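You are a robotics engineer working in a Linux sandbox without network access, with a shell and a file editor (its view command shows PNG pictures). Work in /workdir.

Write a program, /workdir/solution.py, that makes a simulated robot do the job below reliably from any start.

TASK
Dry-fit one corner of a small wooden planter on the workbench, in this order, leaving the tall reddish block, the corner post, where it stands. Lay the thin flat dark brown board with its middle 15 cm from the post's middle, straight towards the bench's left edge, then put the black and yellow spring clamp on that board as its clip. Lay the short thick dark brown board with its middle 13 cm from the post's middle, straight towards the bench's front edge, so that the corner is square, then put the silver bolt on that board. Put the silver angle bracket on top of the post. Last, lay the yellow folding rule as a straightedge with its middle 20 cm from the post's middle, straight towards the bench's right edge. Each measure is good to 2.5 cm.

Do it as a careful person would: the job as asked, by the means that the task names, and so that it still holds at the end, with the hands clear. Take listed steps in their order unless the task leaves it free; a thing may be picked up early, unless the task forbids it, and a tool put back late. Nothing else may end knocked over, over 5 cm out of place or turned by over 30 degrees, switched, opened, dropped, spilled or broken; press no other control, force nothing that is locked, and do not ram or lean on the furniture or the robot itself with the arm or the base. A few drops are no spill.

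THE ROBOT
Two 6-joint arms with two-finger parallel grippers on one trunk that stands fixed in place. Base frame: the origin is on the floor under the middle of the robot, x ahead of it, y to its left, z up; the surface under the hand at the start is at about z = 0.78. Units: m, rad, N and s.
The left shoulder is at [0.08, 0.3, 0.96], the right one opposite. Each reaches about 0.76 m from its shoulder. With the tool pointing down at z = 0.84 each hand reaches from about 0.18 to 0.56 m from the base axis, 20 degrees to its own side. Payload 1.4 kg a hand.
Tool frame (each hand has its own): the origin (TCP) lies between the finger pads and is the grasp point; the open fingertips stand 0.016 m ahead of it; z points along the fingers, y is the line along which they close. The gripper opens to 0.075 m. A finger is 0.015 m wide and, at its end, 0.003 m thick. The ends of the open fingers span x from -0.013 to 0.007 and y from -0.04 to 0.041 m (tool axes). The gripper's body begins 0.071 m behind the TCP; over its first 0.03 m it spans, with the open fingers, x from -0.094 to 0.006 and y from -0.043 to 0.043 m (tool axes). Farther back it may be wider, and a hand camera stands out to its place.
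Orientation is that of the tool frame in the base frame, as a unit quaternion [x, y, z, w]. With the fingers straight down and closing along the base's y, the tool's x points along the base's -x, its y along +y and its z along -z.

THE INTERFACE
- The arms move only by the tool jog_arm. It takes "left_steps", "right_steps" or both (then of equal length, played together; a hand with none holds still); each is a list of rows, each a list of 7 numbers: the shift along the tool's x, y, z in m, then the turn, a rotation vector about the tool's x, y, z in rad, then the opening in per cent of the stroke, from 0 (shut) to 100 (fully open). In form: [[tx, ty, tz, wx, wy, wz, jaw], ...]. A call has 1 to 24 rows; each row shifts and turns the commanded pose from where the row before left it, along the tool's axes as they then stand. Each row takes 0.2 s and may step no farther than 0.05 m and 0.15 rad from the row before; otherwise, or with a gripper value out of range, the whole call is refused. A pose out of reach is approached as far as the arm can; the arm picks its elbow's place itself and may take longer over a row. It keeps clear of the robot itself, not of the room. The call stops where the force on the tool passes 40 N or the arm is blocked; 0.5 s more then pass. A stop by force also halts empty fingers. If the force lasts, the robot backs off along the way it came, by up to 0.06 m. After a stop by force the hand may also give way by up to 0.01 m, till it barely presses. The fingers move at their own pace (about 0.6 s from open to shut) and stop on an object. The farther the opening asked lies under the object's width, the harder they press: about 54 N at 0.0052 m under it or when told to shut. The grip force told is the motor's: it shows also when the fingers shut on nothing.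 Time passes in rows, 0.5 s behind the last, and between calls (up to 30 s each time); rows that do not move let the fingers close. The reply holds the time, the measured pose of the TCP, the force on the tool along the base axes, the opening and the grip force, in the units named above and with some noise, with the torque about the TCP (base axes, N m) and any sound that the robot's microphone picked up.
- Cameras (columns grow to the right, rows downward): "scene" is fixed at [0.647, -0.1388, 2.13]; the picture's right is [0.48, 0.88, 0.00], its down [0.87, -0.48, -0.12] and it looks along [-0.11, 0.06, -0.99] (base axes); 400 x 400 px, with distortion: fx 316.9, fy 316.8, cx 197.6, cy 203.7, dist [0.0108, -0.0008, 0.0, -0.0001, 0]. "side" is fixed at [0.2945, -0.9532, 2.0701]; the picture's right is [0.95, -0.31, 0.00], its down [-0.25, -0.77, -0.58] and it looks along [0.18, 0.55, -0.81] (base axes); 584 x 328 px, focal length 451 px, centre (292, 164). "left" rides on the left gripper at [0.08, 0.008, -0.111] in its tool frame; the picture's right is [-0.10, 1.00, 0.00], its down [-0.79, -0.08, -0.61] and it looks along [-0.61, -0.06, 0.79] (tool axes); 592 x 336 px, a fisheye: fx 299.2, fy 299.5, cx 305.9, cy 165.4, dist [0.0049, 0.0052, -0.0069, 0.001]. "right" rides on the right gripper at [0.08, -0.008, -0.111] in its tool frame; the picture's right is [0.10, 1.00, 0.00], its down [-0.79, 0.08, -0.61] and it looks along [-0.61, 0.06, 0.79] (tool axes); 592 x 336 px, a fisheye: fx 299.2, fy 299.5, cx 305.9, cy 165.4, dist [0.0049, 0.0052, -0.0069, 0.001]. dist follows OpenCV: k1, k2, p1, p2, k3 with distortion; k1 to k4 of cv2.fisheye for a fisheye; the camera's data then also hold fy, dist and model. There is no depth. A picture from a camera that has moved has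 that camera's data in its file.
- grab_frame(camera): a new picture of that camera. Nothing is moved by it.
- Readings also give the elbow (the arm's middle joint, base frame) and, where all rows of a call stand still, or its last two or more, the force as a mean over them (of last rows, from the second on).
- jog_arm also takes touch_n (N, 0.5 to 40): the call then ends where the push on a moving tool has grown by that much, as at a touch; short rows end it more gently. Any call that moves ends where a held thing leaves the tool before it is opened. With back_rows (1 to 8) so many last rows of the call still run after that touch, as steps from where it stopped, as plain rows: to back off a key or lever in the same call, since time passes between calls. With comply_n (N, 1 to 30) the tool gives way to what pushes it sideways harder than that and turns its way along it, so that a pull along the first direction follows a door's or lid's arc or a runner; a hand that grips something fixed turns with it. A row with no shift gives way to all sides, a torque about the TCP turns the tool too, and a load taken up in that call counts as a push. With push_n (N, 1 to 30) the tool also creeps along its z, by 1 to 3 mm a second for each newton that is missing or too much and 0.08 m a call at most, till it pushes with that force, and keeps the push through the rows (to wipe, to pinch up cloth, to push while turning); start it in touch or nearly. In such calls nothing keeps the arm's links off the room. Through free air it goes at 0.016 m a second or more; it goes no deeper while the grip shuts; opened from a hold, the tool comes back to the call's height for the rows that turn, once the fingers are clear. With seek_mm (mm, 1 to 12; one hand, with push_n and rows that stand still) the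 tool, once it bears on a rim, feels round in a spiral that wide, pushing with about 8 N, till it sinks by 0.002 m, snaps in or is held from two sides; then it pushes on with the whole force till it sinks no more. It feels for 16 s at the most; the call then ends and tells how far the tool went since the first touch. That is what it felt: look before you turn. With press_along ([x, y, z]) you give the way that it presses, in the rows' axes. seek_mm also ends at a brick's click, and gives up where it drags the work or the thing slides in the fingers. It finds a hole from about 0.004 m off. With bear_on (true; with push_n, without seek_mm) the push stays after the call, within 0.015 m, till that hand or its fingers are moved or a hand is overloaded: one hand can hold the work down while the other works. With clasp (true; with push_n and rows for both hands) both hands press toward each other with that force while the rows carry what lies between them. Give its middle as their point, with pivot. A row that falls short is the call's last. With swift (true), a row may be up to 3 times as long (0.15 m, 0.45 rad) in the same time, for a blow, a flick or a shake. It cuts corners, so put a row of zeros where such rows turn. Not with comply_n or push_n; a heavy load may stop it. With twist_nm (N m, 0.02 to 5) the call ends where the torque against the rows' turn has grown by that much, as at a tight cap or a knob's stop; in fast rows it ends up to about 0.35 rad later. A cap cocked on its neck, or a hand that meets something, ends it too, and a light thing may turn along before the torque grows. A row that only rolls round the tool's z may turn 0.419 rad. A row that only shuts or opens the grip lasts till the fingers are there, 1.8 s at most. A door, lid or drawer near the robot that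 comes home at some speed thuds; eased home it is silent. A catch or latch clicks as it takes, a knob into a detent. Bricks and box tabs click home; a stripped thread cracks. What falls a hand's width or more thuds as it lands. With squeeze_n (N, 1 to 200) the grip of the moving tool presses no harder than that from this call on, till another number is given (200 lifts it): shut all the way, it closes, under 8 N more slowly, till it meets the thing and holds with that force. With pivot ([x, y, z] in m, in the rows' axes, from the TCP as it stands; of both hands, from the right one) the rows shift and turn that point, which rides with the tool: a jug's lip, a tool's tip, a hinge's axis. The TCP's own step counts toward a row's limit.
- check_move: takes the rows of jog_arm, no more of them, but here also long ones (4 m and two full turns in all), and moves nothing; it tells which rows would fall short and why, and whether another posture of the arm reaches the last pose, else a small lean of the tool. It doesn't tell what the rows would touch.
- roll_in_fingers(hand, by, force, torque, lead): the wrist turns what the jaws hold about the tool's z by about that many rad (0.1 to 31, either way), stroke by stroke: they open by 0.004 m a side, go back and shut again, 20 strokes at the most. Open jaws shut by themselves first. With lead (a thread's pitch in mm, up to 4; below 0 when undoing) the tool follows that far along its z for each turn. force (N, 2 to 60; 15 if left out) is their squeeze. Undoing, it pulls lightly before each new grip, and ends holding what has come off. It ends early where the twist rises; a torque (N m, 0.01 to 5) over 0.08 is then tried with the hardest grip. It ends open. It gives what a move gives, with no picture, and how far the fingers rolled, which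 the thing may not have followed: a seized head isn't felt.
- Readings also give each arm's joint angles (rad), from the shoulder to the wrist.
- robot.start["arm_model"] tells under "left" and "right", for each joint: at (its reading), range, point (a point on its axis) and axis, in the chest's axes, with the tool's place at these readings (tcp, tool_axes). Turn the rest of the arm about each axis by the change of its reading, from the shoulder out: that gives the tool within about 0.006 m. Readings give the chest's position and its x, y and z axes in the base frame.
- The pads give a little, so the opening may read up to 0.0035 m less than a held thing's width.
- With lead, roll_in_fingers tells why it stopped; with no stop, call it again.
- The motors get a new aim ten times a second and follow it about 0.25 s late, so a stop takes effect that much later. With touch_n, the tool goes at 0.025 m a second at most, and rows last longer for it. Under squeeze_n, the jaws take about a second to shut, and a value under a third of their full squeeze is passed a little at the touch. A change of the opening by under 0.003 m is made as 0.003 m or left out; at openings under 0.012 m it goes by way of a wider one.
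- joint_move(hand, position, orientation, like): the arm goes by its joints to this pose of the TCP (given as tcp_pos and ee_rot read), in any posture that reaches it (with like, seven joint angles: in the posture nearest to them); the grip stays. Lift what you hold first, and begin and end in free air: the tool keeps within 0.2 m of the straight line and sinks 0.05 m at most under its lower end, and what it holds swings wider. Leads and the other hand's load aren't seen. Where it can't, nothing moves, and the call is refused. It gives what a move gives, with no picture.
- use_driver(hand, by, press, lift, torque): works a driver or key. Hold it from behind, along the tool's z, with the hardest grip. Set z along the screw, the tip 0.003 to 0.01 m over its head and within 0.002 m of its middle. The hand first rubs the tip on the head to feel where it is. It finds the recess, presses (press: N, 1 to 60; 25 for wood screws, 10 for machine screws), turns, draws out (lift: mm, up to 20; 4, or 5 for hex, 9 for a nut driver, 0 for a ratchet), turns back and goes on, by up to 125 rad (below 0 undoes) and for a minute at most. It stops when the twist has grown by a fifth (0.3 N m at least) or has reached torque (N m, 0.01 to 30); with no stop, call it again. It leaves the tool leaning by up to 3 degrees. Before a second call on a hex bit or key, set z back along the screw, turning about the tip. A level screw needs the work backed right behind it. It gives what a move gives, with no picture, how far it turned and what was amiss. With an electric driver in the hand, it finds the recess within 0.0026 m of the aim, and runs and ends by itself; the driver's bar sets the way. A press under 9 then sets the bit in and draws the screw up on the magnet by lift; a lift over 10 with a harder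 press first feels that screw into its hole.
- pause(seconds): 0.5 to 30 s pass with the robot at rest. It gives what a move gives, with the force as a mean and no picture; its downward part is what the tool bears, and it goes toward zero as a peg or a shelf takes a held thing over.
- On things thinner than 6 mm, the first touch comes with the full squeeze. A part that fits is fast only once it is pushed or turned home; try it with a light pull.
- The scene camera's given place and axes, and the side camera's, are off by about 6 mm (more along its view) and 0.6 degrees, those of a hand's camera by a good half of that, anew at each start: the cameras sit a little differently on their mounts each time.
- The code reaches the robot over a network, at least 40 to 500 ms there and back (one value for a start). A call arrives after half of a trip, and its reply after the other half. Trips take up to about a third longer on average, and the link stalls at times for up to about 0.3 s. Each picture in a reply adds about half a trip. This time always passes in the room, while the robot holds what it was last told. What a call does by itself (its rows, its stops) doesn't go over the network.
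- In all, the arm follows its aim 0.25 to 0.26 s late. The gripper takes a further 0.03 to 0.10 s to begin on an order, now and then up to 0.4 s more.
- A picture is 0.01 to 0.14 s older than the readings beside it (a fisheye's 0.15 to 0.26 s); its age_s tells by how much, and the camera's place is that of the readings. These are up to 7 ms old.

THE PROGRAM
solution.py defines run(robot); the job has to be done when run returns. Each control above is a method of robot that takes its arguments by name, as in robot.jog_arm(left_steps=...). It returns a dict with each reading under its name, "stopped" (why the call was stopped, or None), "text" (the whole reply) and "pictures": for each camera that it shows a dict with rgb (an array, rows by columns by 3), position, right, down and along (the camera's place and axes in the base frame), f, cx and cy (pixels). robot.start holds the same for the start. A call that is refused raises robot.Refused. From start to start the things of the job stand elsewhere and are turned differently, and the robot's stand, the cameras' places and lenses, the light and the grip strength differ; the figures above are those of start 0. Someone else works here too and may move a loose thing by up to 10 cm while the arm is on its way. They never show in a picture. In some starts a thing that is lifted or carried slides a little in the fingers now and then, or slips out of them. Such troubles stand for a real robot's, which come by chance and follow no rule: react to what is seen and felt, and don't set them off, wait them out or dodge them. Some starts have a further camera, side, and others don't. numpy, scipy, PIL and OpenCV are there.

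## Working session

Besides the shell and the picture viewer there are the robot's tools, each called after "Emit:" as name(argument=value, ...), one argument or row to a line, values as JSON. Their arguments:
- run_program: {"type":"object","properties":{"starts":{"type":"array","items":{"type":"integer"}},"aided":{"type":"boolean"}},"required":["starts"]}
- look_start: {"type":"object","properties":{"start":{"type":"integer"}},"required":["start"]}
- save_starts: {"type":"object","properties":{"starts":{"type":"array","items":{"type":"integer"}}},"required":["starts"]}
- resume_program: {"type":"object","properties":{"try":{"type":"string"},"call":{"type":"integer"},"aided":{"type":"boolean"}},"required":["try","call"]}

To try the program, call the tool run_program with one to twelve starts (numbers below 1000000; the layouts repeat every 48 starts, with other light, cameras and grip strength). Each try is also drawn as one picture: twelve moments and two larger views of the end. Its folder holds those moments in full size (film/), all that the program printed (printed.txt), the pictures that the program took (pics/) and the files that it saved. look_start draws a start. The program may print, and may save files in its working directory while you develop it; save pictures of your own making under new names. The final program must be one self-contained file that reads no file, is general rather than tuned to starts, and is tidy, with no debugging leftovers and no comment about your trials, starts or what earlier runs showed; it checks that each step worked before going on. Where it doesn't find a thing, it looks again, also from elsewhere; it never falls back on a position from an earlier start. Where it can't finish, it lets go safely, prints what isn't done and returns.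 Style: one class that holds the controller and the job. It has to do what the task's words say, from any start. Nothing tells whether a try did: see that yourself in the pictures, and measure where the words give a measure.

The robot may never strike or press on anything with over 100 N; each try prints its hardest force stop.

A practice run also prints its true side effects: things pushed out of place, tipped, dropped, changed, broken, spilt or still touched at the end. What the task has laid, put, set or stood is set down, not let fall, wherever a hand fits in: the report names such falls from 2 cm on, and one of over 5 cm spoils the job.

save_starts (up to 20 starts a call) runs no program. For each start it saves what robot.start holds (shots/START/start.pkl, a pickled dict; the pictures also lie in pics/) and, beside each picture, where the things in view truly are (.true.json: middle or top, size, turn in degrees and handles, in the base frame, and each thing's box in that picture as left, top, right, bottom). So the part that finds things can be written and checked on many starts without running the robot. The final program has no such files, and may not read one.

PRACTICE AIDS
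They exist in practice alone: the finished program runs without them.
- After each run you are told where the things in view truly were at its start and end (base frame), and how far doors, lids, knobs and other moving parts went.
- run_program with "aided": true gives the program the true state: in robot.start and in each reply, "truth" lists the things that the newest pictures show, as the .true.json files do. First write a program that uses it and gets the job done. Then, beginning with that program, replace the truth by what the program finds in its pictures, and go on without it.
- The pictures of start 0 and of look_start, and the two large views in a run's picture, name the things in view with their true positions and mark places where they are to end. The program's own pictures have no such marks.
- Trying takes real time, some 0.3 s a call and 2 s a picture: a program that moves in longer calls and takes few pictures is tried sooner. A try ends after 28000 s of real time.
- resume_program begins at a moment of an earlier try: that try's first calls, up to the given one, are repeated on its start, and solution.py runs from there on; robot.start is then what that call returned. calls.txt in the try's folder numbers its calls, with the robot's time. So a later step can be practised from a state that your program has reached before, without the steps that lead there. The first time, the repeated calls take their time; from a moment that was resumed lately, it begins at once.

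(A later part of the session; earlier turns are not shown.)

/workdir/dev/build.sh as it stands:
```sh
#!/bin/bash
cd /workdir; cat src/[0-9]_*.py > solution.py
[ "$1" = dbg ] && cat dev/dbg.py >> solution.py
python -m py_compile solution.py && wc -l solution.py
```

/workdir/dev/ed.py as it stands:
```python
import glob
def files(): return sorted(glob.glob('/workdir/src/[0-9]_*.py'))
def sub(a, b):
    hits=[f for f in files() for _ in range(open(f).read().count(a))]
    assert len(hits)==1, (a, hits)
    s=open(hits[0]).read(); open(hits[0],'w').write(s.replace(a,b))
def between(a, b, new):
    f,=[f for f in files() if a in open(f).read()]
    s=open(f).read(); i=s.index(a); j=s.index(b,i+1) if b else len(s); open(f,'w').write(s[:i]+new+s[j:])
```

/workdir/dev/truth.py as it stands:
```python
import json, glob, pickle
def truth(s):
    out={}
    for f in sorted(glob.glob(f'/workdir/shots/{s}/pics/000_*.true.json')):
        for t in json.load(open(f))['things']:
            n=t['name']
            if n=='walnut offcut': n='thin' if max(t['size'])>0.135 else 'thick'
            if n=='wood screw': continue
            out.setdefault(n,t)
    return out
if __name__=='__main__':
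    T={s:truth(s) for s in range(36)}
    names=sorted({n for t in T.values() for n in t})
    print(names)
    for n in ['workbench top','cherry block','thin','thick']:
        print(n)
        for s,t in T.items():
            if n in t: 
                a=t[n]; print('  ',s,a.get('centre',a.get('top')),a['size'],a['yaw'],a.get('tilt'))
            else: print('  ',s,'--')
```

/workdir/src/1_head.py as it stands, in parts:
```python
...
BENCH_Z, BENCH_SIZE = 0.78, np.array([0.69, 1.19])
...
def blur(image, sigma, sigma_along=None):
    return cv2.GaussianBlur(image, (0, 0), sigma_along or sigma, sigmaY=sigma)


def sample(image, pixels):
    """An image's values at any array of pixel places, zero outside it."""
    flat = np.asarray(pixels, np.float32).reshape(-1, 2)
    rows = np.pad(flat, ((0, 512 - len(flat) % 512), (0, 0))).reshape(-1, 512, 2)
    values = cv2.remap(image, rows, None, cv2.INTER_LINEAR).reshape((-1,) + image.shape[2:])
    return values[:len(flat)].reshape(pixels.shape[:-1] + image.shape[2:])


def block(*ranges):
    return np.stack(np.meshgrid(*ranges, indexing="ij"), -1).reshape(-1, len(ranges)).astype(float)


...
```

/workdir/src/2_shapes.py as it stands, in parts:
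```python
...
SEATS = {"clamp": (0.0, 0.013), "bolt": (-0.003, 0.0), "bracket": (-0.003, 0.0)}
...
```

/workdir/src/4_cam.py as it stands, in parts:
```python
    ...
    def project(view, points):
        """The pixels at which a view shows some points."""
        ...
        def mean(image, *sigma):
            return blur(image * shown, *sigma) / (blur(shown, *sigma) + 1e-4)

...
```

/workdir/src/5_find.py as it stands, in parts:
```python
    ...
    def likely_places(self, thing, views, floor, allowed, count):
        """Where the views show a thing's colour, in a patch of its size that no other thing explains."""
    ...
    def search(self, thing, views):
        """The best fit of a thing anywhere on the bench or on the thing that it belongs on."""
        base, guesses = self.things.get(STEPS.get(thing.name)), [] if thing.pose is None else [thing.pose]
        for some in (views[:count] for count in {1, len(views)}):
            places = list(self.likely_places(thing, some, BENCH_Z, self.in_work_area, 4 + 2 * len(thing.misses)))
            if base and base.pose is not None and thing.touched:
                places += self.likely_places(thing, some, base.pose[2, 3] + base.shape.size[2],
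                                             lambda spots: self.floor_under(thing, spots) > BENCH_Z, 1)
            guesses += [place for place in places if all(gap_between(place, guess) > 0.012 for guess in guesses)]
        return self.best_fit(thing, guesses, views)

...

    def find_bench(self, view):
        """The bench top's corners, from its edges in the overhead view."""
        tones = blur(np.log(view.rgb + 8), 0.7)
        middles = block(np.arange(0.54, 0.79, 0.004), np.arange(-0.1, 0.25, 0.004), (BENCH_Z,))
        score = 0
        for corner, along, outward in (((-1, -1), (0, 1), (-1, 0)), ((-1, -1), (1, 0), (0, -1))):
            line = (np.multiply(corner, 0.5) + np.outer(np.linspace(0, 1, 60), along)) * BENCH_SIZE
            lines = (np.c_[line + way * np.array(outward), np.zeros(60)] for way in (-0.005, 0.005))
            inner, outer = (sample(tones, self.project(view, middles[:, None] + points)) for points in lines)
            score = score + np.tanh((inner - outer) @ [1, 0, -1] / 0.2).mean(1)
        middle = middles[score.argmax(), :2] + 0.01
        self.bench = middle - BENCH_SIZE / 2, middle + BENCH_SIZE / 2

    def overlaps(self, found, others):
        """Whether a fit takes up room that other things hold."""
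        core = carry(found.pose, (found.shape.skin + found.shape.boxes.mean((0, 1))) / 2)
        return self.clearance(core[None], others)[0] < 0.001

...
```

```bash
cd /workdir; cat dev/s1.py dev/s3.py dev/s2.py; cat dev/dbg.py
```

```text
# first-picture perception on saved starts
from rp import *
import json,copy
from truth import truth
K={'post':'cherry block','thin board':'thin','thick board':'thick','rule':'folding rule','clamp':'spring clamp','bracket':'angle bracket','bolt':'bolt'}
job=None; ims=[]
for s in map(int,sys.argv[1:]):
    st=pickle.load(open(f'/workdir/shots/{s}/start.pkl','rb'))
    if job is None: job=PlanterCorner(Fake(st))
    job.robot.start=job.reply=st; job.clutter=[]
    for t in job.things.values(): t.pose=None; t.checked=False
    v=job.make_view(st['pictures']['scene'],job.given_pose(st['pictures']['scene']))
    for a in job.arms.values(): job.hide_arm(v,a)
    job.find_bench(v); job.add_colours(v); T=truth(s); line='%d'%s
    if 'workbench top' in T:
        e=(job.bench[0]+job.bench[1])/2-T['workbench top']['top'][:2]
        if np.abs(e).max()>.03: line+=' BENCH %s'%e.round(3)
    for n,t in job.things.items():
        f=job.search(t,[v]); job.adopt(t,f,.5)
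        if K[n] not in T: continue
        tp=true_pose(n,T[K[n]]); vis=sample(v.seen,job.project(v,carry(tp,t.shape.skin))).mean()
        bad=f is None or gap_between(f.pose,tp)>.035
        if vis>.7 and (bad or f.score<(.5 if n not in SEATS else .25)): line+=' %s%s %.2f'%('WRONG ' if bad else '',n,f.score if f else 0)
    if ' ' in line: print(line,flush=True)
    spots=job.cells[::3,::3]; c=job.project(v,np.array([.55,0,.78])); x,y=np.int32(c)
    ims.append(label(np.pad(v.rgb,((100,100),(100,100),(0,0)))[y+100-70:y+100+70,x+100-100:x+100+100],s))
tile(ims,5,'/workdir/view/s%s.png'%sys.argv[1])
from rp import *
from truth import truth
import os
job=None; E={}
def variant(self,view,edges,wa,wb,gap=.005):
    tones = blur(np.log(view.rgb + 8), 0.7)
    middles = block(np.arange(0.54, 0.79, 0.004), np.arange(-0.1, 0.25, 0.004), (BENCH_Z,))
    score = 0
    for outward in np.array(edges):
        line = (outward / 2 + np.outer(np.linspace(-0.48, 0.48, 60), outward[::-1])) * BENCH_SIZE
        inner, outer = (self.project(view, middles[:, None] + np.c_[line + way * outward, np.zeros(60)]) for way in (-gap, gap))
        step = sample(tones, inner) - sample(tones, outer)
        score = score + ((wa*np.tanh(step @ [1, 0, -1] / 0.2) + wb*np.tanh(np.abs(step).mean(-1) / 0.3)) * sample(view.seen, inner) * sample(view.seen, outer)).mean(1)
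    return middles[score.argmax(), :2]
S=sorted(int(s) for s in os.listdir('/workdir/shots') if s.isdigit())
A=[(-1,0),(0,-1),(1,0),(0,1)]
for s in S:
    st=pickle.load(open(f'/workdir/shots/{s}/start.pkl','rb')); T=truth(s)
    if 'workbench top' not in T:
        T=next((t for t in (truth(k) for k in S if k%48==s%48) if 'workbench top' in t),None)
        if T is None: continue
    if job is None: job=PlanterCorner(Fake(st))
    job.robot.start=job.reply=st
    v=job.make_view(st['pictures']['scene'],job.given_pose(st['pictures']['scene']))
    for a in job.arms.values(): job.hide_arm(v,a)
    for k,a in {'2w':(A[:2],1,0),'4w':(A,1,0),'4e':(A,0,1),'4we':(A,1,1),'4we7':(A,1,1,.007)}.items(): E.setdefault(k,[]).append((s,*(variant(job,v,*a)-T['workbench top']['top'][:2])*1e3))
for k,e in E.items():
    e=np.array(e); m=np.median(e[:,1:],0); print(k,len(e),'median',m.round(0),'sd',e[:,1:].std(0).round(0),[tuple(map(int,r)) for r in e if np.abs(r[1:]-m).max()>24])
from rp import *
from truth import truth
K={'post':'cherry block','thin board':'thin','thick board':'thick','rule':'folding rule','clamp':'spring clamp','bracket':'angle bracket','bolt':'bolt'}
ims=[]
for s in map(int,sys.argv[1:]):
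    st=pickle.load(open(f'/workdir/shots/{s}/start.pkl','rb')); job=PlanterCorner(Fake(st))
    v=job.make_view(st['pictures']['scene'],job.given_pose(st['pictures']['scene']))
    for a in job.arms.values(): job.hide_arm(v,a)
    job.find_bench(v); job.add_colours(v); T=truth(s); line='%d'%s
    im=np.ascontiguousarray(cv2.resize(v.rgb*(.6+.4*v.seen[...,None]),None,fx=1.25,fy=1.25).astype(np.uint8))
    cv2.polylines(im,[np.int32(1.25*job.project(v,block(*np.transpose(job.bench),(.78,))[[0,1,3,2]]))],True,(0,255,0))
    for n,t in job.things.items():
        f=job.search(t,[v]); job.adopt(t,f,.5)
        if K[n] not in T or f is None: line+=' %s -'%n[:5]; continue
        tp=true_pose(n,T[K[n]]); d=(f.pose-tp)[:3,3]*1e3; line+=' %s(%.0f %.0f)'%(n[:5],*d[:2])
        if np.linalg.norm(d)>35:
            cv2.circle(im,tuple(np.int32(1.25*job.project(v,f.pose[:3,3])).tolist()),8,(255,0,0)); cv2.circle(im,tuple(np.int32(1.25*job.project(v,tp[:3,3])).tolist()),8,(0,0,255))
    print(line); ims.append(label(im,s))
tile(ims,3)


_out, _print = open('log.txt', 'w'), print


def print(*a):
    _print(*a, file=_out)
    if str(a[0]).startswith(('Setback', 'The ', 'Not done', 'All steps', 'RESULT')): _print(*[str(x)[:200] for x in a])


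class _Log:
    def __init__(s, robot):
        s.r, s.start, s.Refused, s.calls, s.truth, s.t = robot, robot.start, robot.Refused, [], {}, 0
        s.note(robot.start)
    def note(s, out):
        names = {'cherry block': 'post', 'spring clamp': 'clamp', 'angle bracket': 'bracket', 'folding rule': 'rule', 'bolt': 'bolt'}
        s.t = out.get('t', s.t)
        for t in out.get('truth', []) or []:
            n = names.get(t['name'])
            if t['name'] == 'walnut offcut': n = 'thin board' if max(t['size']) > .135 else 'thick board'
            if n: s.truth[n] = t
    def __getattr__(s, name):
        def call(**k):
            out = getattr(s.r, name)(**k)
            s.calls.append((name, k, out)); s.note(out)
            if out.get('stopped'): print('Setback (stop at call %d)' % len(s.calls)); print('   [%d] STOP %s' % (len(s.calls), out['stopped']))
            return out
        return call
    def save(s):
        import pickle
        pickle.dump((s.start, s.calls), open('log.pkl', 'wb'))


class _Debug(PlanterCorner):
    def say(s, *a): print('[%d %.0fs]' % (len(s.robot.calls), s.robot.t), *a)
    def true(s, n):
        t = s.robot.truth.get(n)
        if t is None: return None
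        p = flat_pose(*t['centre'][:2], t['centre'][2] - t['size'][2] / 2, np.radians(t['yaw']))
        return p @ frame([-0.002, -0.022, 0]) if n == 'clamp' else p
    def err(s, th, pose=None):
        pose = th.pose if pose is None else pose
        tp, post = s.true(th.name), s.true('post')
        if pose is None: return 'LOST'
        if tp is None or post is None or s.things['post'].pose is None: return '(%.3f %.3f %.0f)' % (*pose[:2, 3], np.degrees(yaw_of(pose)))
        d = (pose - tp)[:3, 3] - (0 if th.name == 'post' else (s.things['post'].pose - post)[:3, 3]); per = th.shape.period
        return '(%.0f %.0f %.0fd%s%s)' % (d[0] * 1e3, d[1] * 1e3, np.degrees((yaw_of(pose) - yaw_of(tp) + per / 2) % per - per / 2), ' z%.0f' % (d[2] * 1e3) if abs(d[2]) > .012 else '', ' S%d' % [x is th.shape for x in th.shapes].index(True) if th.shape is not th.shapes[0] else '')
    def state(s): return ' '.join('%s%s%s' % (n[:5], '*' if th.checked else '', s.err(th)) for n, th in s.things.items())
    def survey(s):
        super().survey(); s.say('survey', s.state())
    def sweep(s, *a):
        super().sweep(*a); s.say('sweep ', s.state(), 'S', (s.calibration[:4] * 1e3).round(0))
    def adopt(s, th, found, sure):
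        s.say('   adopt', th.name, found and '%.2f/%.2f %s' % (found.score, found.sight, s.err(th, found.pose) if th.shape else ''))
        return super().adopt(th, found, sure)
    def track(s, th, view):
        if th.pose is not None and (th.checked or th.name in SEATS):
            ch = view.tones - s.scene.tones; ch = np.abs(sample(ch, s.project(view, carry(th.pose, th.shape.skin))) - np.median(ch, (0, 1))).mean()
            if ch > .03: s.say('   track', th.name, 'change %.3f' % ch, 'score %.2f/%.2f' % tuple(x[0] for x in s.outline_match(view, s.visible_part(view, th, th.pose), th.shape, th.pose[None], 0.002)))
        super().track(th, view)
    def search(s, th, views):
        f = super().search(th, views)
        if th.pose is not None and (th.checked or th.name in SEATS) and f: s.say('   rival', th.name, '%.2f' % f.score, s.err(th, f.pose))
        return f
    def look(s, arm):
        before = s.tool_pose(arm); v = super().look(arm)
        s.say('   look', arm.side, 'reg' if v.registered else 'UNREGISTERED', ((s.tool_pose(arm) - before)[:3, 3] * 1e3).round(1), 'h%.0f' % ((v.pose[2, 3] - .78) * 1e3)); return v
    def fit(s, th, shape, guess, views, span, *a, **k):
        f = super().fit(th, shape, guess, views, span, *a, **k)
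        if len(views) == 1 and views[0].fisheye and span < .02: s.say('   fit', th.name, '%.2f/%.2f' % (f.score, f.sight), 'was', s.err(th, guess), 'now', s.err(th, f.pose))
        return f
    def reconcile(s, arm, view, th, found):
        before = s.tool_pose(arm); super().reconcile(arm, view, th, found)
        s.say('   reconciled', s.err(th), 'tool', ((s.tool_pose(arm) - before)[:3, 3] * 1e3).round(1))
    def best_fit(s, th, guesses, views):
        f = super().best_fit(th, guesses, views)
        if len(guesses) == 1 and views[0].fisheye: s.say('   inspect', th.name, len(views), f and '%.2f/%.2f %s' % (f.score, f.sight, s.err(th, f.pose)))
        return f
    def pick(s, p):
        g = p.thing.shape.grasps; T = p.thing.pose @ g.poses[p.grasp]
        s.say('PICK', p.thing.name, p.arm.side, 'w%.0f open%.0f tilt%.0f' % (g.widths[p.grasp] * 1e3, g.openings[p.grasp] * 1e3, np.degrees(np.arcsin(-g.holds[p.grasp][2, 0]))), 'slant%.0f' % np.degrees(np.linalg.norm(change_between(g.poses[p.grasp], g.holds[p.grasp])[3:])), 'cost%.1f' % p.cost, 'at', T[:3, 3].round(3), 'entry', p.entry.round(3))
        super().pick(p)
    def put(s, p, *a):
        s.say('PUT', p.arm.held.name, p.goal[:3, 3].round(3), 'yaw%.0f' % np.degrees(yaw_of(p.goal)), 'exit', p.exit.round(3)); super().put(p, *a)
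    def push(s, th):
        r = super().push(th)
        if r: s.say('PUSHED', th.name)
        return r
    def glide(s, arm, goal, *a, **k):
        r = super().glide(arm, goal, *a, **k)
        s.say('      %s' % ('feel ' if a and a[0] < .009 else 'glide'), ((s.tool_pose(arm) - goal)[:3, 3] * 1e3).round(1), 'F', np.round(s.reply[arm.side + '_contact_force'], 0), 'w%.1f' % (s.grip_width(arm) * 1e3)); return r
    def set_fingers(s, arm, opening, **k):
        r = super().set_fingers(arm, opening, **k)
        s.say('      fingers %.0f -> %.1f' % (opening * 1e3, s.grip_width(arm) * 1e3), 'N', s.reply[arm.side + '_grip_force'], 'F', np.round(s.reply[arm.side + '_contact_force'], 0)); return r


def run(robot):
    robot = _Log(robot)
    try:
        _Debug(robot).run()
        robot.grab_frame(camera='scene')
        T = robot.truth
        if T:
            c = lambda n: np.array(T[n]['centre']); p0 = [t for t in robot.start['truth'] if t['name'] == 'cherry block'][0]['centre']
            line = 'RESULT post %.0f |' % (np.linalg.norm(c('post') - p0) * 1e3)
            for n, st in STEPS.items():
                if isinstance(st, str): line += ' %s %.0f,%.0f,z%.0f' % (n[:5], *((c(n) - c(st)) * 1e3))
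                else: line += ' %s %.0f,%.0f,%.0fd,h%.0f' % (n[:5], *((c(n) - c('post'))[:2] - st) * 1e3, (T[n]['yaw'] + 45) % 90 - 45, (c(n)[2] - .78) * 2e3)
            print(line)
    finally:
        robot.save()
        _out.close()
```

```bash
cd /workdir; cat src/2_shapes.py
```

```text
def plank(length, width, height, colour):
    """A model: its coloured convex parts, its grips (a point, the way to close, the width), and its
    marks, which are points that show fine detail, each followed by six plain points round it."""
    spots = np.linspace(-1, 1, 9) * min(length / 2 - 0.014, 0.066)
    grips = [((x, 0, 0), way, span) for x in spots for way, span in (((0, 1, 0), width), ((0, 0, 1), height))]
    return [(block(*np.outer([length, width, height], [-0.5, 0.5])), colour)], grips, []


def spring_clamp():
    parts = [(block((0.059, 0.078), (-0.0065, 0.0065), (-0.011, 0.011)), YELLOW)]
    for sign in (-1, 1):
        spine = [(x, sign * y, 0) for x, y in
                 ((0.066, 0.011), (0.048, 0.019), (0.008, 0.021), (-0.026, 0.0255), (-0.066, 0.036))]
        parts.append((rod((-0.028, 0.0365 * sign, 0), (-0.074, 0.04 * sign, 0), 0.0075, 0.012), YELLOW))
        parts += [(rod(start, end, 0.007, 0.012), BLACK) for start, end in zip(spine, spine[1:])]
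    handles = [((-0.045, 0.0355 * sign, 0), (0.14 * sign, 0.99, 0), 0.016) for sign in (-1, 1)]
    return parts, [((0.018, 0, 0), (0, 1, 0), 0.057)] + handles, []


def bolt():
    parts = [(rod((-0.029, 0, 0), (-0.021, 0, 0), 0.0098, 0.0098, 6), SILVER),
             (rod((-0.021, 0, -0.0005), (0.029, 0, -0.003), 0.005, 0.005), SILVER)]
    beyond = block((-0.042, 0.042), (0,), (-0.006,))
    marks = [[(x, 0, 0), *beyond, *block((x - 0.006, x + 0.006), (-0.019, 0.019), (-0.006,))]
             for x in np.linspace(-0.024, 0.024, 5)]
    return parts, [((-0.003, 0, -0.0015), (0, 1, 0), 0.01), ((0, 0, -0.002), (1, 0, 0), 0.058)], marks


def angle_bracket():
    parts = [(block((-0.027, 0.03), (-0.02, 0.02), (0, 0.003)), SILVER),
             (block((-0.03, -0.027), (-0.02, 0.02), (0, 0.06)), SILVER)]
    grips = [((-0.0285, 0, 0.042), (1, 0, 0), 0.003), ((0.012, 0, 0.0015), (0, 0, 1), 0.003),
             ((-0.0285, 0, 0.036), (0, 1, 0), 0.04), ((-0.0285, 0, 0.016), (0, 1, 0), 0.04)]
    ring = 0.007 * np.array([(0, 0)] + [(np.cos(angle), np.sin(angle)) for angle in np.arange(0.5, 6) * np.pi / 3])
    holes = (np.array([(0.024, -0.008), (0.038, 0.008), (0.052, -0.008)])[:, None] + ring).reshape(-1, 2)
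    marks = [(along - 0.03, across, 0.002) for along, across in holes]
    marks += [(-0.0285, across, along) for along, across in holes]
    return parts, grips, marks


# The directions for which it is worked out what a thing hides of itself.
SIGHT_LINES = unit(block(np.arange(-5.9, 6.2), np.arange(-5.8, 6.3), (2.1, 4.7, 11.3)))

# Each thing's parts and grips, and the rotation vectors of the ways in which it may lie.
AS_IS, ON_SIDE, ON_OTHER_SIDE = (0, 0, 0), (np.pi / 2, 0, 0), (-np.pi / 2, 0, 0)
ON_OTHER_LEG, AS_ROOF = (np.pi / 2 ** 0.5, 0, np.pi / 2 ** 0.5), (0, 3 * np.pi / 4, 0)
MODELS = {
    "thin board": (plank(0.16, 0.06, 0.02, WALNUT), [AS_IS, ON_SIDE]),
    "post": (plank(0.1, 0.08, 0.13, CHERRY), [AS_IS]),
    "thick board": (plank(0.11, 0.05, 0.04, WALNUT), [AS_IS, ON_SIDE]),
    "rule": (plank(0.233, 0.017, 0.034, YELLOW), [AS_IS, ON_SIDE]),
    "clamp": (spring_clamp(), [AS_IS]),
    "bracket": (angle_bracket(), [AS_IS, ON_OTHER_LEG, ON_SIDE, ON_OTHER_SIDE, AS_ROOF]),
    "bolt": (bolt(), [AS_IS]),
}

# The job in its order. A thing goes on another one, or on the bench at an offset from the
# post (ahead, to the left) with its length along that offset.
STEPS = {"thin board": (0.0, 0.15), "clamp": "thin board", "thick board": (-0.13, 0.0),
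         "bolt": "thick board", "bracket": "post", "rule": (0.0, -0.2)}

# The score of a fit that shows a thing beyond doubt in one close view.
PROOF = {**dict.fromkeys(MODELS, 0.38), "bracket": 0.41, "bolt": 0.52}

# The point of a thing that goes over the middle of the one it is put on.
SEATS = {"clamp": (0.0, 0.013), "bolt": (-0.003, 0.0), "bracket": (-0.003, 0.0)}

# Where the left hand goes to look over the bench (the right one mirrored): x, y, z, turn, tilt.
LOOKOUTS = [(0.4, 0.28, 0.97, -0.17, 0.0), (0.47, 0.26, 0.975, -1.66, 0.09),
            (0.41, 0.1, 0.98, 0.96, 0.09), (0.52, 0.18, 0.98, -0.35, 0.42)]


class Setback(Exception):
    """A move didn't go as planned, so the bench has to be looked at again."""


class PlanterCorner:
    """The controller and the job."""

    def __init__(self, robot):
        self.robot, self.reply = robot, robot.start
        self.random = np.random.default_rng(0)
        self.calibration, self.doubt = np.zeros(len(SPREAD)), np.diag(SPREAD ** 2)
        self.arms = {side: self.build_arm(side) for side in SIDES}
        self.things = {name: self.build_thing(name) for name in MODELS}
        rows, columns = np.indices(MAP_SHAPE) * MAP_CELL
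        self.cells = np.dstack([rows + MAP_ORIGIN[0], columns + MAP_ORIGIN[1], 0 * rows + BENCH_Z])
        self.overhead = self.given_pose(robot.start["pictures"]["scene"])
        self.trunk = self.crate(np.eye(4), (-0.3, -0.37, 0), (0.11, 0.37, 0.93))
        self.bench = self.map = self.scene = None
        self.clutter, self.done = [], set()

    # ------------------------------------------------------------------ shapes

    def build_thing(self, name):
        """A thing's record. It is upset if it may lie another way up, and fallen if it has left the fingers."""
        model, ways = MODELS[name]
        shapes = [self.build_shape(*model, way) for way in ways]
        return Record(name=name, shapes=shapes, shape=shapes[0], pose=None, checked=False, touched=False,
                      upset=False, fallen=False, moves=0, looks=0, misses=[])

    def build_shape(self, parts, grips, marks, way):
        """A thing lying one way, with its origin under its middle."""
        rotation = Rotation.from_rotvec(way).as_matrix()
        corners = np.vstack([part for part, _ in parts]) @ rotation.T
        low, high = corners.min(0), corners.max(0)
        move = frame([*-(low + high)[:2] / 2, -low[2]], rotation)
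        parts = [(carry(move, part), colour) for part, colour in parts]
        shape = Record(parts=parts, size=high - low, edges=self.edge_samples(parts),
                       boxes=np.array([[part.min(0), part.max(0)] for part, _ in parts]),
                       marks=carry(move, np.reshape(marks, (-1, 7, 3))), period=np.pi if len(parts) == 1 else 2 * np.pi)
        shape.edges_shown = self.unhidden(parts, shape.edges.points, 0.004)
        shape.marks_shown = self.unhidden(parts, shape.marks[:, 0], 0.012)
        shape.skin = np.vstack([shape.edges.points[::2]] + [
            block(*[np.arange(start + 0.008, end - 0.004, 0.014) for start, end in box.T[:2]], box[:1, 2])
            for box in shape.boxes])
        shape.grasps = self.build_grasps(shape, [(carry(move, [point])[0], rotation @ closing, width)
                                                 for point, closing, width in grips])
        return shape

    @staticmethod
    def edge_samples(parts):
        """Points along the parts' edges, with the faces that meet there."""
        hulls, found = [ConvexHull(part) for part, _ in parts], []
        spacing = np.clip(np.ptp(np.vstack([part for part, _ in parts]), axis=0).max() / 18, 0.003, 0.008)
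        for hull, (part, colour) in zip(hulls, parts):
            for face, neighbours in enumerate(hull.neighbors):
                for other in neighbours[neighbours > face]:
                    first, second = hull.equations[[face, other], :3]
                    if first @ second > 0.99:
                        continue
                    start, end = part[np.intersect1d(hull.simplices[face], hull.simplices[other])]
                    length = np.linalg.norm(end - start)
                    count = int(np.ceil(length / spacing))
                    for point in start + np.outer((np.arange(count) + 0.5) / count, end - start):
                        if not any((rest.equations @ [*point, 1]).max() < 0.001 for rest in hulls if rest is not hull):
                            found.append((point, (end - start) / count, first, second, colour))
        return Record(**dict(zip(("points", "steps", "first", "second", "colours"), map(np.array, zip(*found)))))

    @staticmethod
    def unhidden(parts, points, depth):
        """For each sight line, which of some points the parts cover by less than some depth."""
        shown = True
        for part, _ in parts:
            planes = ConvexHull(part).equations
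            rates = (SIGHT_LINES @ planes[:, :3].T)[:, None]
            crossings = -(points @ planes[:, :3].T + planes[:, 3] + 0.0005) / rates
            enters, leaves = np.where(rates < 0, crossings, 0).max(2), np.where(rates > 0, crossings, np.inf).min(2)
            shown &= leaves < enters.clip(depth)
        return shown

    def build_grasps(self, shape, grips):
        """Ways to take a thing, in its own frame: the tool's pose as it closes and once it holds."""
        index, flip, tilt, lean, skew, spare, depth = block(
            range(len(grips)), (0, np.pi), np.radians(np.arange(-24, 61, 6)), np.arange(-4, 5) * 0.15,
            np.arange(-3, 4) * 0.3, (0.034, 0.014), (0.016, 0.006)).T
        points, closing, widths = (np.array(column)[index.astype(int)] for column in zip(*grips))
        openings = np.minimum(widths + spare + 0.02 * np.hypot(skew, lean), STROKE)
        floor = np.clip(0.25 * points[:, 2] - 0.0005, 0.001, 0.004) + 0.0075 * np.abs(np.sin(tilt))
        room = (points[:, 2] - floor - openings / 2 * np.abs(np.sin(lean))) / np.cos(tilt)
        beyond = np.minimum(depth, room)
        swing = np.abs(skew) * (shape.size[0] / 2 + np.abs(points[:, 0]))
        aligns = (np.abs(lean) < 0.31) & (np.abs(tilt * lean) < 0.065) & (skew * lean == 0)
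        aligns &= swing <= 0.045 * (widths < 0.0195)
        aligns |= (widths < 0.005) & (np.hypot(lean, skew / 1.5) < 0.7)
        costs = (2 * (tilt - 0.1) ** 2 + (np.hypot(*points.T[:2]) / 0.045) ** 2 + 14 * np.abs(lean) + 8 * np.abs(skew)
                 + 1.5 * (spare < 0.02) + 1.5 * (depth < 0.01) + 1.5 * (np.abs(closing[:, 0]) > 0.9))
        yaw = np.arctan2(closing[:, 1], closing[:, 0]) - np.pi / 2 + flip
        poses, holds = (frame(points, axes) @ frame(np.c_[0 * yaw + 0.0015, 0 * yaw, beyond - FINGER[0, 0]])
                        for axes in (tool_axes(yaw + skew, tilt, lean), tool_axes(yaw, tilt)))
        usable = aligns & (np.abs(closing[:, 2]) < 0.1) & (widths < 0.065) & (room > 0.012 * (depth < 0.01))
        hand = carry(poses[usable], self.hand_points(openings[usable])).astype(np.float32)
        free = (hand[..., 2].min(1) > 0) & (hand[:, -CAMERA_POINTS:, 2].min(1) > 0.008)
        free &= self.distance(shape.boxes, hand).min(1) > 0.003
        usable[usable] = free
        return Record(poses=poses[usable], holds=holds[usable], widths=widths[usable], openings=openings[usable],
                      costs=costs[usable], exits=self.exits_from(shape, poses[usable], hand[free]))

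    def exits_from(self, shape, poses, hand):
        """For each grasp, the shifts straight up and back along the fingers that take the hand clear of the thing."""
        outline = np.array([[shape.boxes[:, 0].min(0), shape.boxes[:, 1].max(0)]])
        exits = []
        for ways in (np.tile([0, 0, 1.0], (len(poses), 1)), unit([0, 0, 0.3] - poses[:, :3, 2])):
            lengths = np.full((len(poses), 1), 0.035)
            for _ in range(8):
                lengths[self.distance(outline, hand + (ways * lengths)[:, None]).min(1) < 0.016] += 0.008
            exits.append(ways * lengths)
        return np.stack(exits, 1)

    @staticmethod
    def hand_points(opening):
        """Points on the fingers, the gripper's body and last the camera, in the tool frame."""
        depths = np.array([0.016, 0.008, 0, -0.012, -0.025, -0.04, -0.054, -0.068])
        rears, thicknesses = (np.interp(-depths, -FINGER[:, 0], FINGER[:, column]) for column in (1, 2))
        fingers = np.vstack([block(np.linspace(rear, FINGER_FRONT, int((FINGER_FRONT - rear) / 0.02) + 2),
                                   (-thick, -1e-6, 1e-6, thick), (z,))
                             for z, rear, thick in zip(depths, rears, thicknesses)])
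        body = block(np.linspace(-0.096, 0.006, 5), np.linspace(-0.043, 0.043, 4), (-0.07, -0.097))
        stalk, camera = block((0.02, 0.045), (0,), (-0.12,)), block((0.07, 0.1), (-0.022, 0.022), (-0.105, -0.138))
        points = np.vstack([fingers, body, stalk, camera])
        outward = np.sign(points) * [0, 0.5, 0] * (np.arange(len(points)) < len(fingers))[:, None]
        return points + np.multiply.outer(opening, outward)

    def arm_spheres(self, arm, joints, opening):
        """Spheres that cover an arm from its elbow on, the wrist's first."""
        tool, places = self.chain(arm, joints)
        wrist = carry(tool, [arm.wrist + [0, 0, 0.045], arm.wrist])
        shares = np.linspace(0, 1, 6)[:, None]
        forearm = places[..., 3:4, :] * (1 - shares) + places[..., 2:3, :] * shares
        hand = carry(tool, self.hand_points(opening))
        radii = np.r_[0.04, 0.05, 0.05, [0.045] * 5, np.zeros(hand.shape[-2])]
        return np.concatenate([wrist, forearm, hand], -2), radii

    @staticmethod
    def distance(boxes, points):
        """How far points lie outside the nearest of some boxes."""
        nearest = np.inf
        for low, high in boxes:
            x, y, z = (np.maximum(low[k] - points[..., k], points[..., k] - high[k]) for k in range(3))
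            outside = np.sqrt(np.maximum(x, 0) ** 2 + np.maximum(y, 0) ** 2 + np.maximum(z, 0) ** 2)
            nearest = np.minimum(nearest, outside + np.minimum(np.maximum(np.maximum(x, y), z), 0))
        return nearest

    def clearance(self, points, bodies, radii=0.0):
        """For each of many sets of points, the gap to the nearest body, up to 6 cm."""
        gaps = np.full(len(points), 0.06)
        low, high = (points - np.reshape(radii, (-1, 1))).min(1), (points + np.reshape(radii, (-1, 1))).max(1)
        for body in bodies:
            corners = carry(body.pose, block(*np.c_[body.shape.boxes[:, 0].min(0), body.shape.boxes[:, 1].max(0)]))
            near = np.maximum(corners.min(0) - high, low - corners.max(0)).max(1) < gaps
            if near.any():
                local = (points[near] - body.pose[:3, 3]) @ body.pose[:3, :3]
                gaps[near] = np.minimum(gaps[near], (self.distance(body.shape.boxes, local) - radii).min(1))
        return gaps

    @staticmethod
    def crate(pose, low, high):
        return Record(name="obstacle", pose=pose, shape=Record(boxes=np.array([[low, high]], float)))

    def bodies(self, *left_out):
        """All that is known to stand on the bench, but for the things named."""
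        return [thing for thing in self.things.values()
                if thing.pose is not None and thing.name not in left_out] + self.clutter

    def on_bench(self, points, margin):
        low, high = self.bench
        return ((points[..., :2] > low + margin) & (points[..., :2] < high - margin)).all(-1)
```

```bash
cd /workdir; cp -r src /tmp/src_before; PYTHONPATH=dev python - <<'EOF'
from ed import *
between('''    def find_bench(self, view):''','''    def overlaps(''','''    def find_bench(self, view):
        """The bench top's corners, from its front and right edges in the overhead view."""
        tones = blur(np.log(view.rgb + 8), 0.7)
        middles = block(np.arange(0.54, 0.79, 0.004), np.arange(-0.1, 0.25, 0.004), (BENCH_Z,))
        score = 0
        for outward in -np.eye(2):
            line = (outward / 2 + np.outer(np.linspace(-0.48, 0.48, 60), outward[::-1])) * BENCH_SIZE
            inner, outer = (self.project(view, middles[:, None] + np.c_[line + way * outward, np.zeros(60)])
                            for way in (-0.005, 0.005))
            step = np.tanh((sample(tones, inner) - sample(tones, outer)) @ [1, 0, -1] / 0.2)
            score = score + (step * sample(view.seen, inner) * sample(view.seen, outer)).mean(1)
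        middle = middles[score.argmax(), :2] + 0.012
        self.bench = middle - BENCH_SIZE / 2, middle + BENCH_SIZE / 2

''')
sub('''        for some in (views[:count] for count in {1, len(views)}):
            places = list(self.likely_places(thing, some, BENCH_Z, self.in_work_area, 4 + 2 * len(thing.misses)))
''','''        wanted = (4 if thing.name in SEATS else 7) + 2 * len(thing.misses)
        for some in (views[:count] for count in {1, len(views)}):
            places = list(self.likely_places(thing, some, BENCH_Z, self.in_work_area, wanted))
''')
EOF
dev/build.sh; cat dev/rp.py | head -30
(OMP_NUM_THREADS=1 timeout 570 python dev/s1.py $(ls shots | grep -E '^[0-9]+$' | sort -n | awk '$1>=144 && $1<195') > /tmp/a.txt 2>&1 &
OMP_NUM_THREADS=1 timeout 570 python dev/s1.py $(ls shots | grep -E '^[0-9]+$' | sort -n | awk '$1>=195') > /tmp/b.txt 2>&1; wait); cat /tmp/a.txt /tmp/b.txt
```

```text
1635 solution.py
import glob, pickle, numpy as np, cv2, sys
sys.path.insert(0,'/workdir/dev')
src=''.join(open(f).read() for f in sorted(glob.glob('/workdir/src/[0-9]_*.py')))
exec(compile(src,'prog','exec'))
LOGS={int(p.split('start')[1].split('/')[0]):p for p in sorted(glob.glob('/workdir/runs/00[67]_start*/log.pkl'))}
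NAMES={'cherry block':'post','spring clamp':'clamp','angle bracket':'bracket','folding rule':'rule','bolt':'bolt'}
def true_things(lst):
    o={}
    for t in lst:
        n=NAMES.get(t['name'],t['name'])
        if n=='walnut offcut': n='thin board' if t['size'][0]>.13 else 'thick board'
        o[n]=t
    return o
def true_pose(n,t):
    p=flat_pose(*t['centre'][:2],max(.78,t['centre'][2]-t['size'][2]/2) if t['centre'][2]-t['size'][2]/2>.79 else .78,np.radians(t['yaw']))
    if n=='clamp': p=p@frame([-0.002,-0.022,0])
    return p
class Fake:
    Refused=RuntimeError
    def __init__(s,start): s.start=start; s.q=[]
    def pause(s,**k): return s.q.pop(0)
    grab_frame=pause
def load(s): return pickle.load(open(LOGS[s],'rb'))
def tile(ims,cols,path='/workdir/view/m.png'):
    H=max(i.shape[0] for i in ims); W=max(i.shape[1] for i in ims); rows=(len(ims)+cols-1)//cols
    out=np.zeros((rows*H,cols*W,3),np.uint8)
    for k,i in enumerate(ims): out[k//cols*H:k//cols*H+i.shape[0],k%cols*W:k%cols*W+i.shape[1]]=np.clip(i,0,255)
    cv2.imwrite(path,out[:,:,::-1])
def label(im,t):
    im=np.ascontiguousarray(np.clip(im,0,255).astype(np.uint8)); cv2.putText(im,str(t),(3,14),0,0.5,(0,255,255),1); return im
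145 WRONG bolt 0.42
147 WRONG bracket 0.57 WRONG bolt 0.45
148 rule 0.45
149 post 0.49 WRONG bracket 0.64
151 WRONG bolt 0.44
152 WRONG clamp 0.27
153 WRONG bracket 0.51 WRONG bolt 0.48
154 WRONG clamp 0.21 WRONG bracket 0.53 WRONG bolt 0.32
155 BENCH [ 0.03  -0.004] WRONG bracket 0.39
157 WRONG bracket 0.39
160 WRONG bracket 0.66
161 post 0.48
162 WRONG bolt 0.52
166 WRONG bracket 0.72 WRONG bolt 0.56
168 WRONG bracket 0.48 WRONG bolt 0.35
169 WRONG bracket 0.53 WRONG bolt 0.42
171 WRONG bracket 0.50
174 WRONG bracket 0.45
179 WRONG bracket 0.57 WRONG bolt 0.33
194 WRONG bolt 0.45
195 WRONG bracket 0.61
197 WRONG bracket 0.52
198 WRONG bolt 0.35
200 WRONG thick board 0.73 WRONG bracket 0.54 WRONG bolt 0.34
204 WRONG bracket 0.52
207 WRONG post 0.53 WRONG bracket 0.54 WRONG bolt 0.46
208 WRONG bracket 0.55 WRONG bolt 0.42
209 WRONG rule 0.32 WRONG bracket 0.59
210 WRONG bolt 0.56
212 WRONG bolt 0.32
213 BENCH [-0.04  -0.002] WRONG bracket 0.60 WRONG bolt 0.27
214 WRONG bracket 0.45
216 WRONG bolt 0.34
219 WRONG bracket 0.59 WRONG bolt 0.41
222 WRONG bracket 0.51
227 WRONG bracket 0.44
```

```bash
cd /workdir; OMP_NUM_THREADS=1 python dev/s2.py 200 207 209 192 213 155
```

```text
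200 thin (58 -308) post(15 2) thick(-54 291) rule(37 2) clamp(12 -1) brack(-197 492) bolt(179 23)
207 thin (155 -209) post(118 357) thick(11 -1) rule(154 659) clamp(7 -1) brack(-73 -264) bolt(-81 573)
209 thin (-14 2) post(-13 1) thick(-15 -0) rule(-14 96) clamp(-16 2) brack(-18 -330) bolt(74 708)
192 thin (-3 1) post(-6 -0) thick(-7 0) rule(-12 3) clamp(-5 -2) brack(-8 2) bolt(-11 3)
213 thin (-3 -5) post(-2 -1) thick(1 -4) rule(-117 950) clamp(-4 -1) brack(10 -307) bolt(-334 -38)
155 thin (27 -6) post(27 -2) thick(28 -9) rule(18 -12) clamp(25 -5) brack(-13 -248) bolt(12 66)
```

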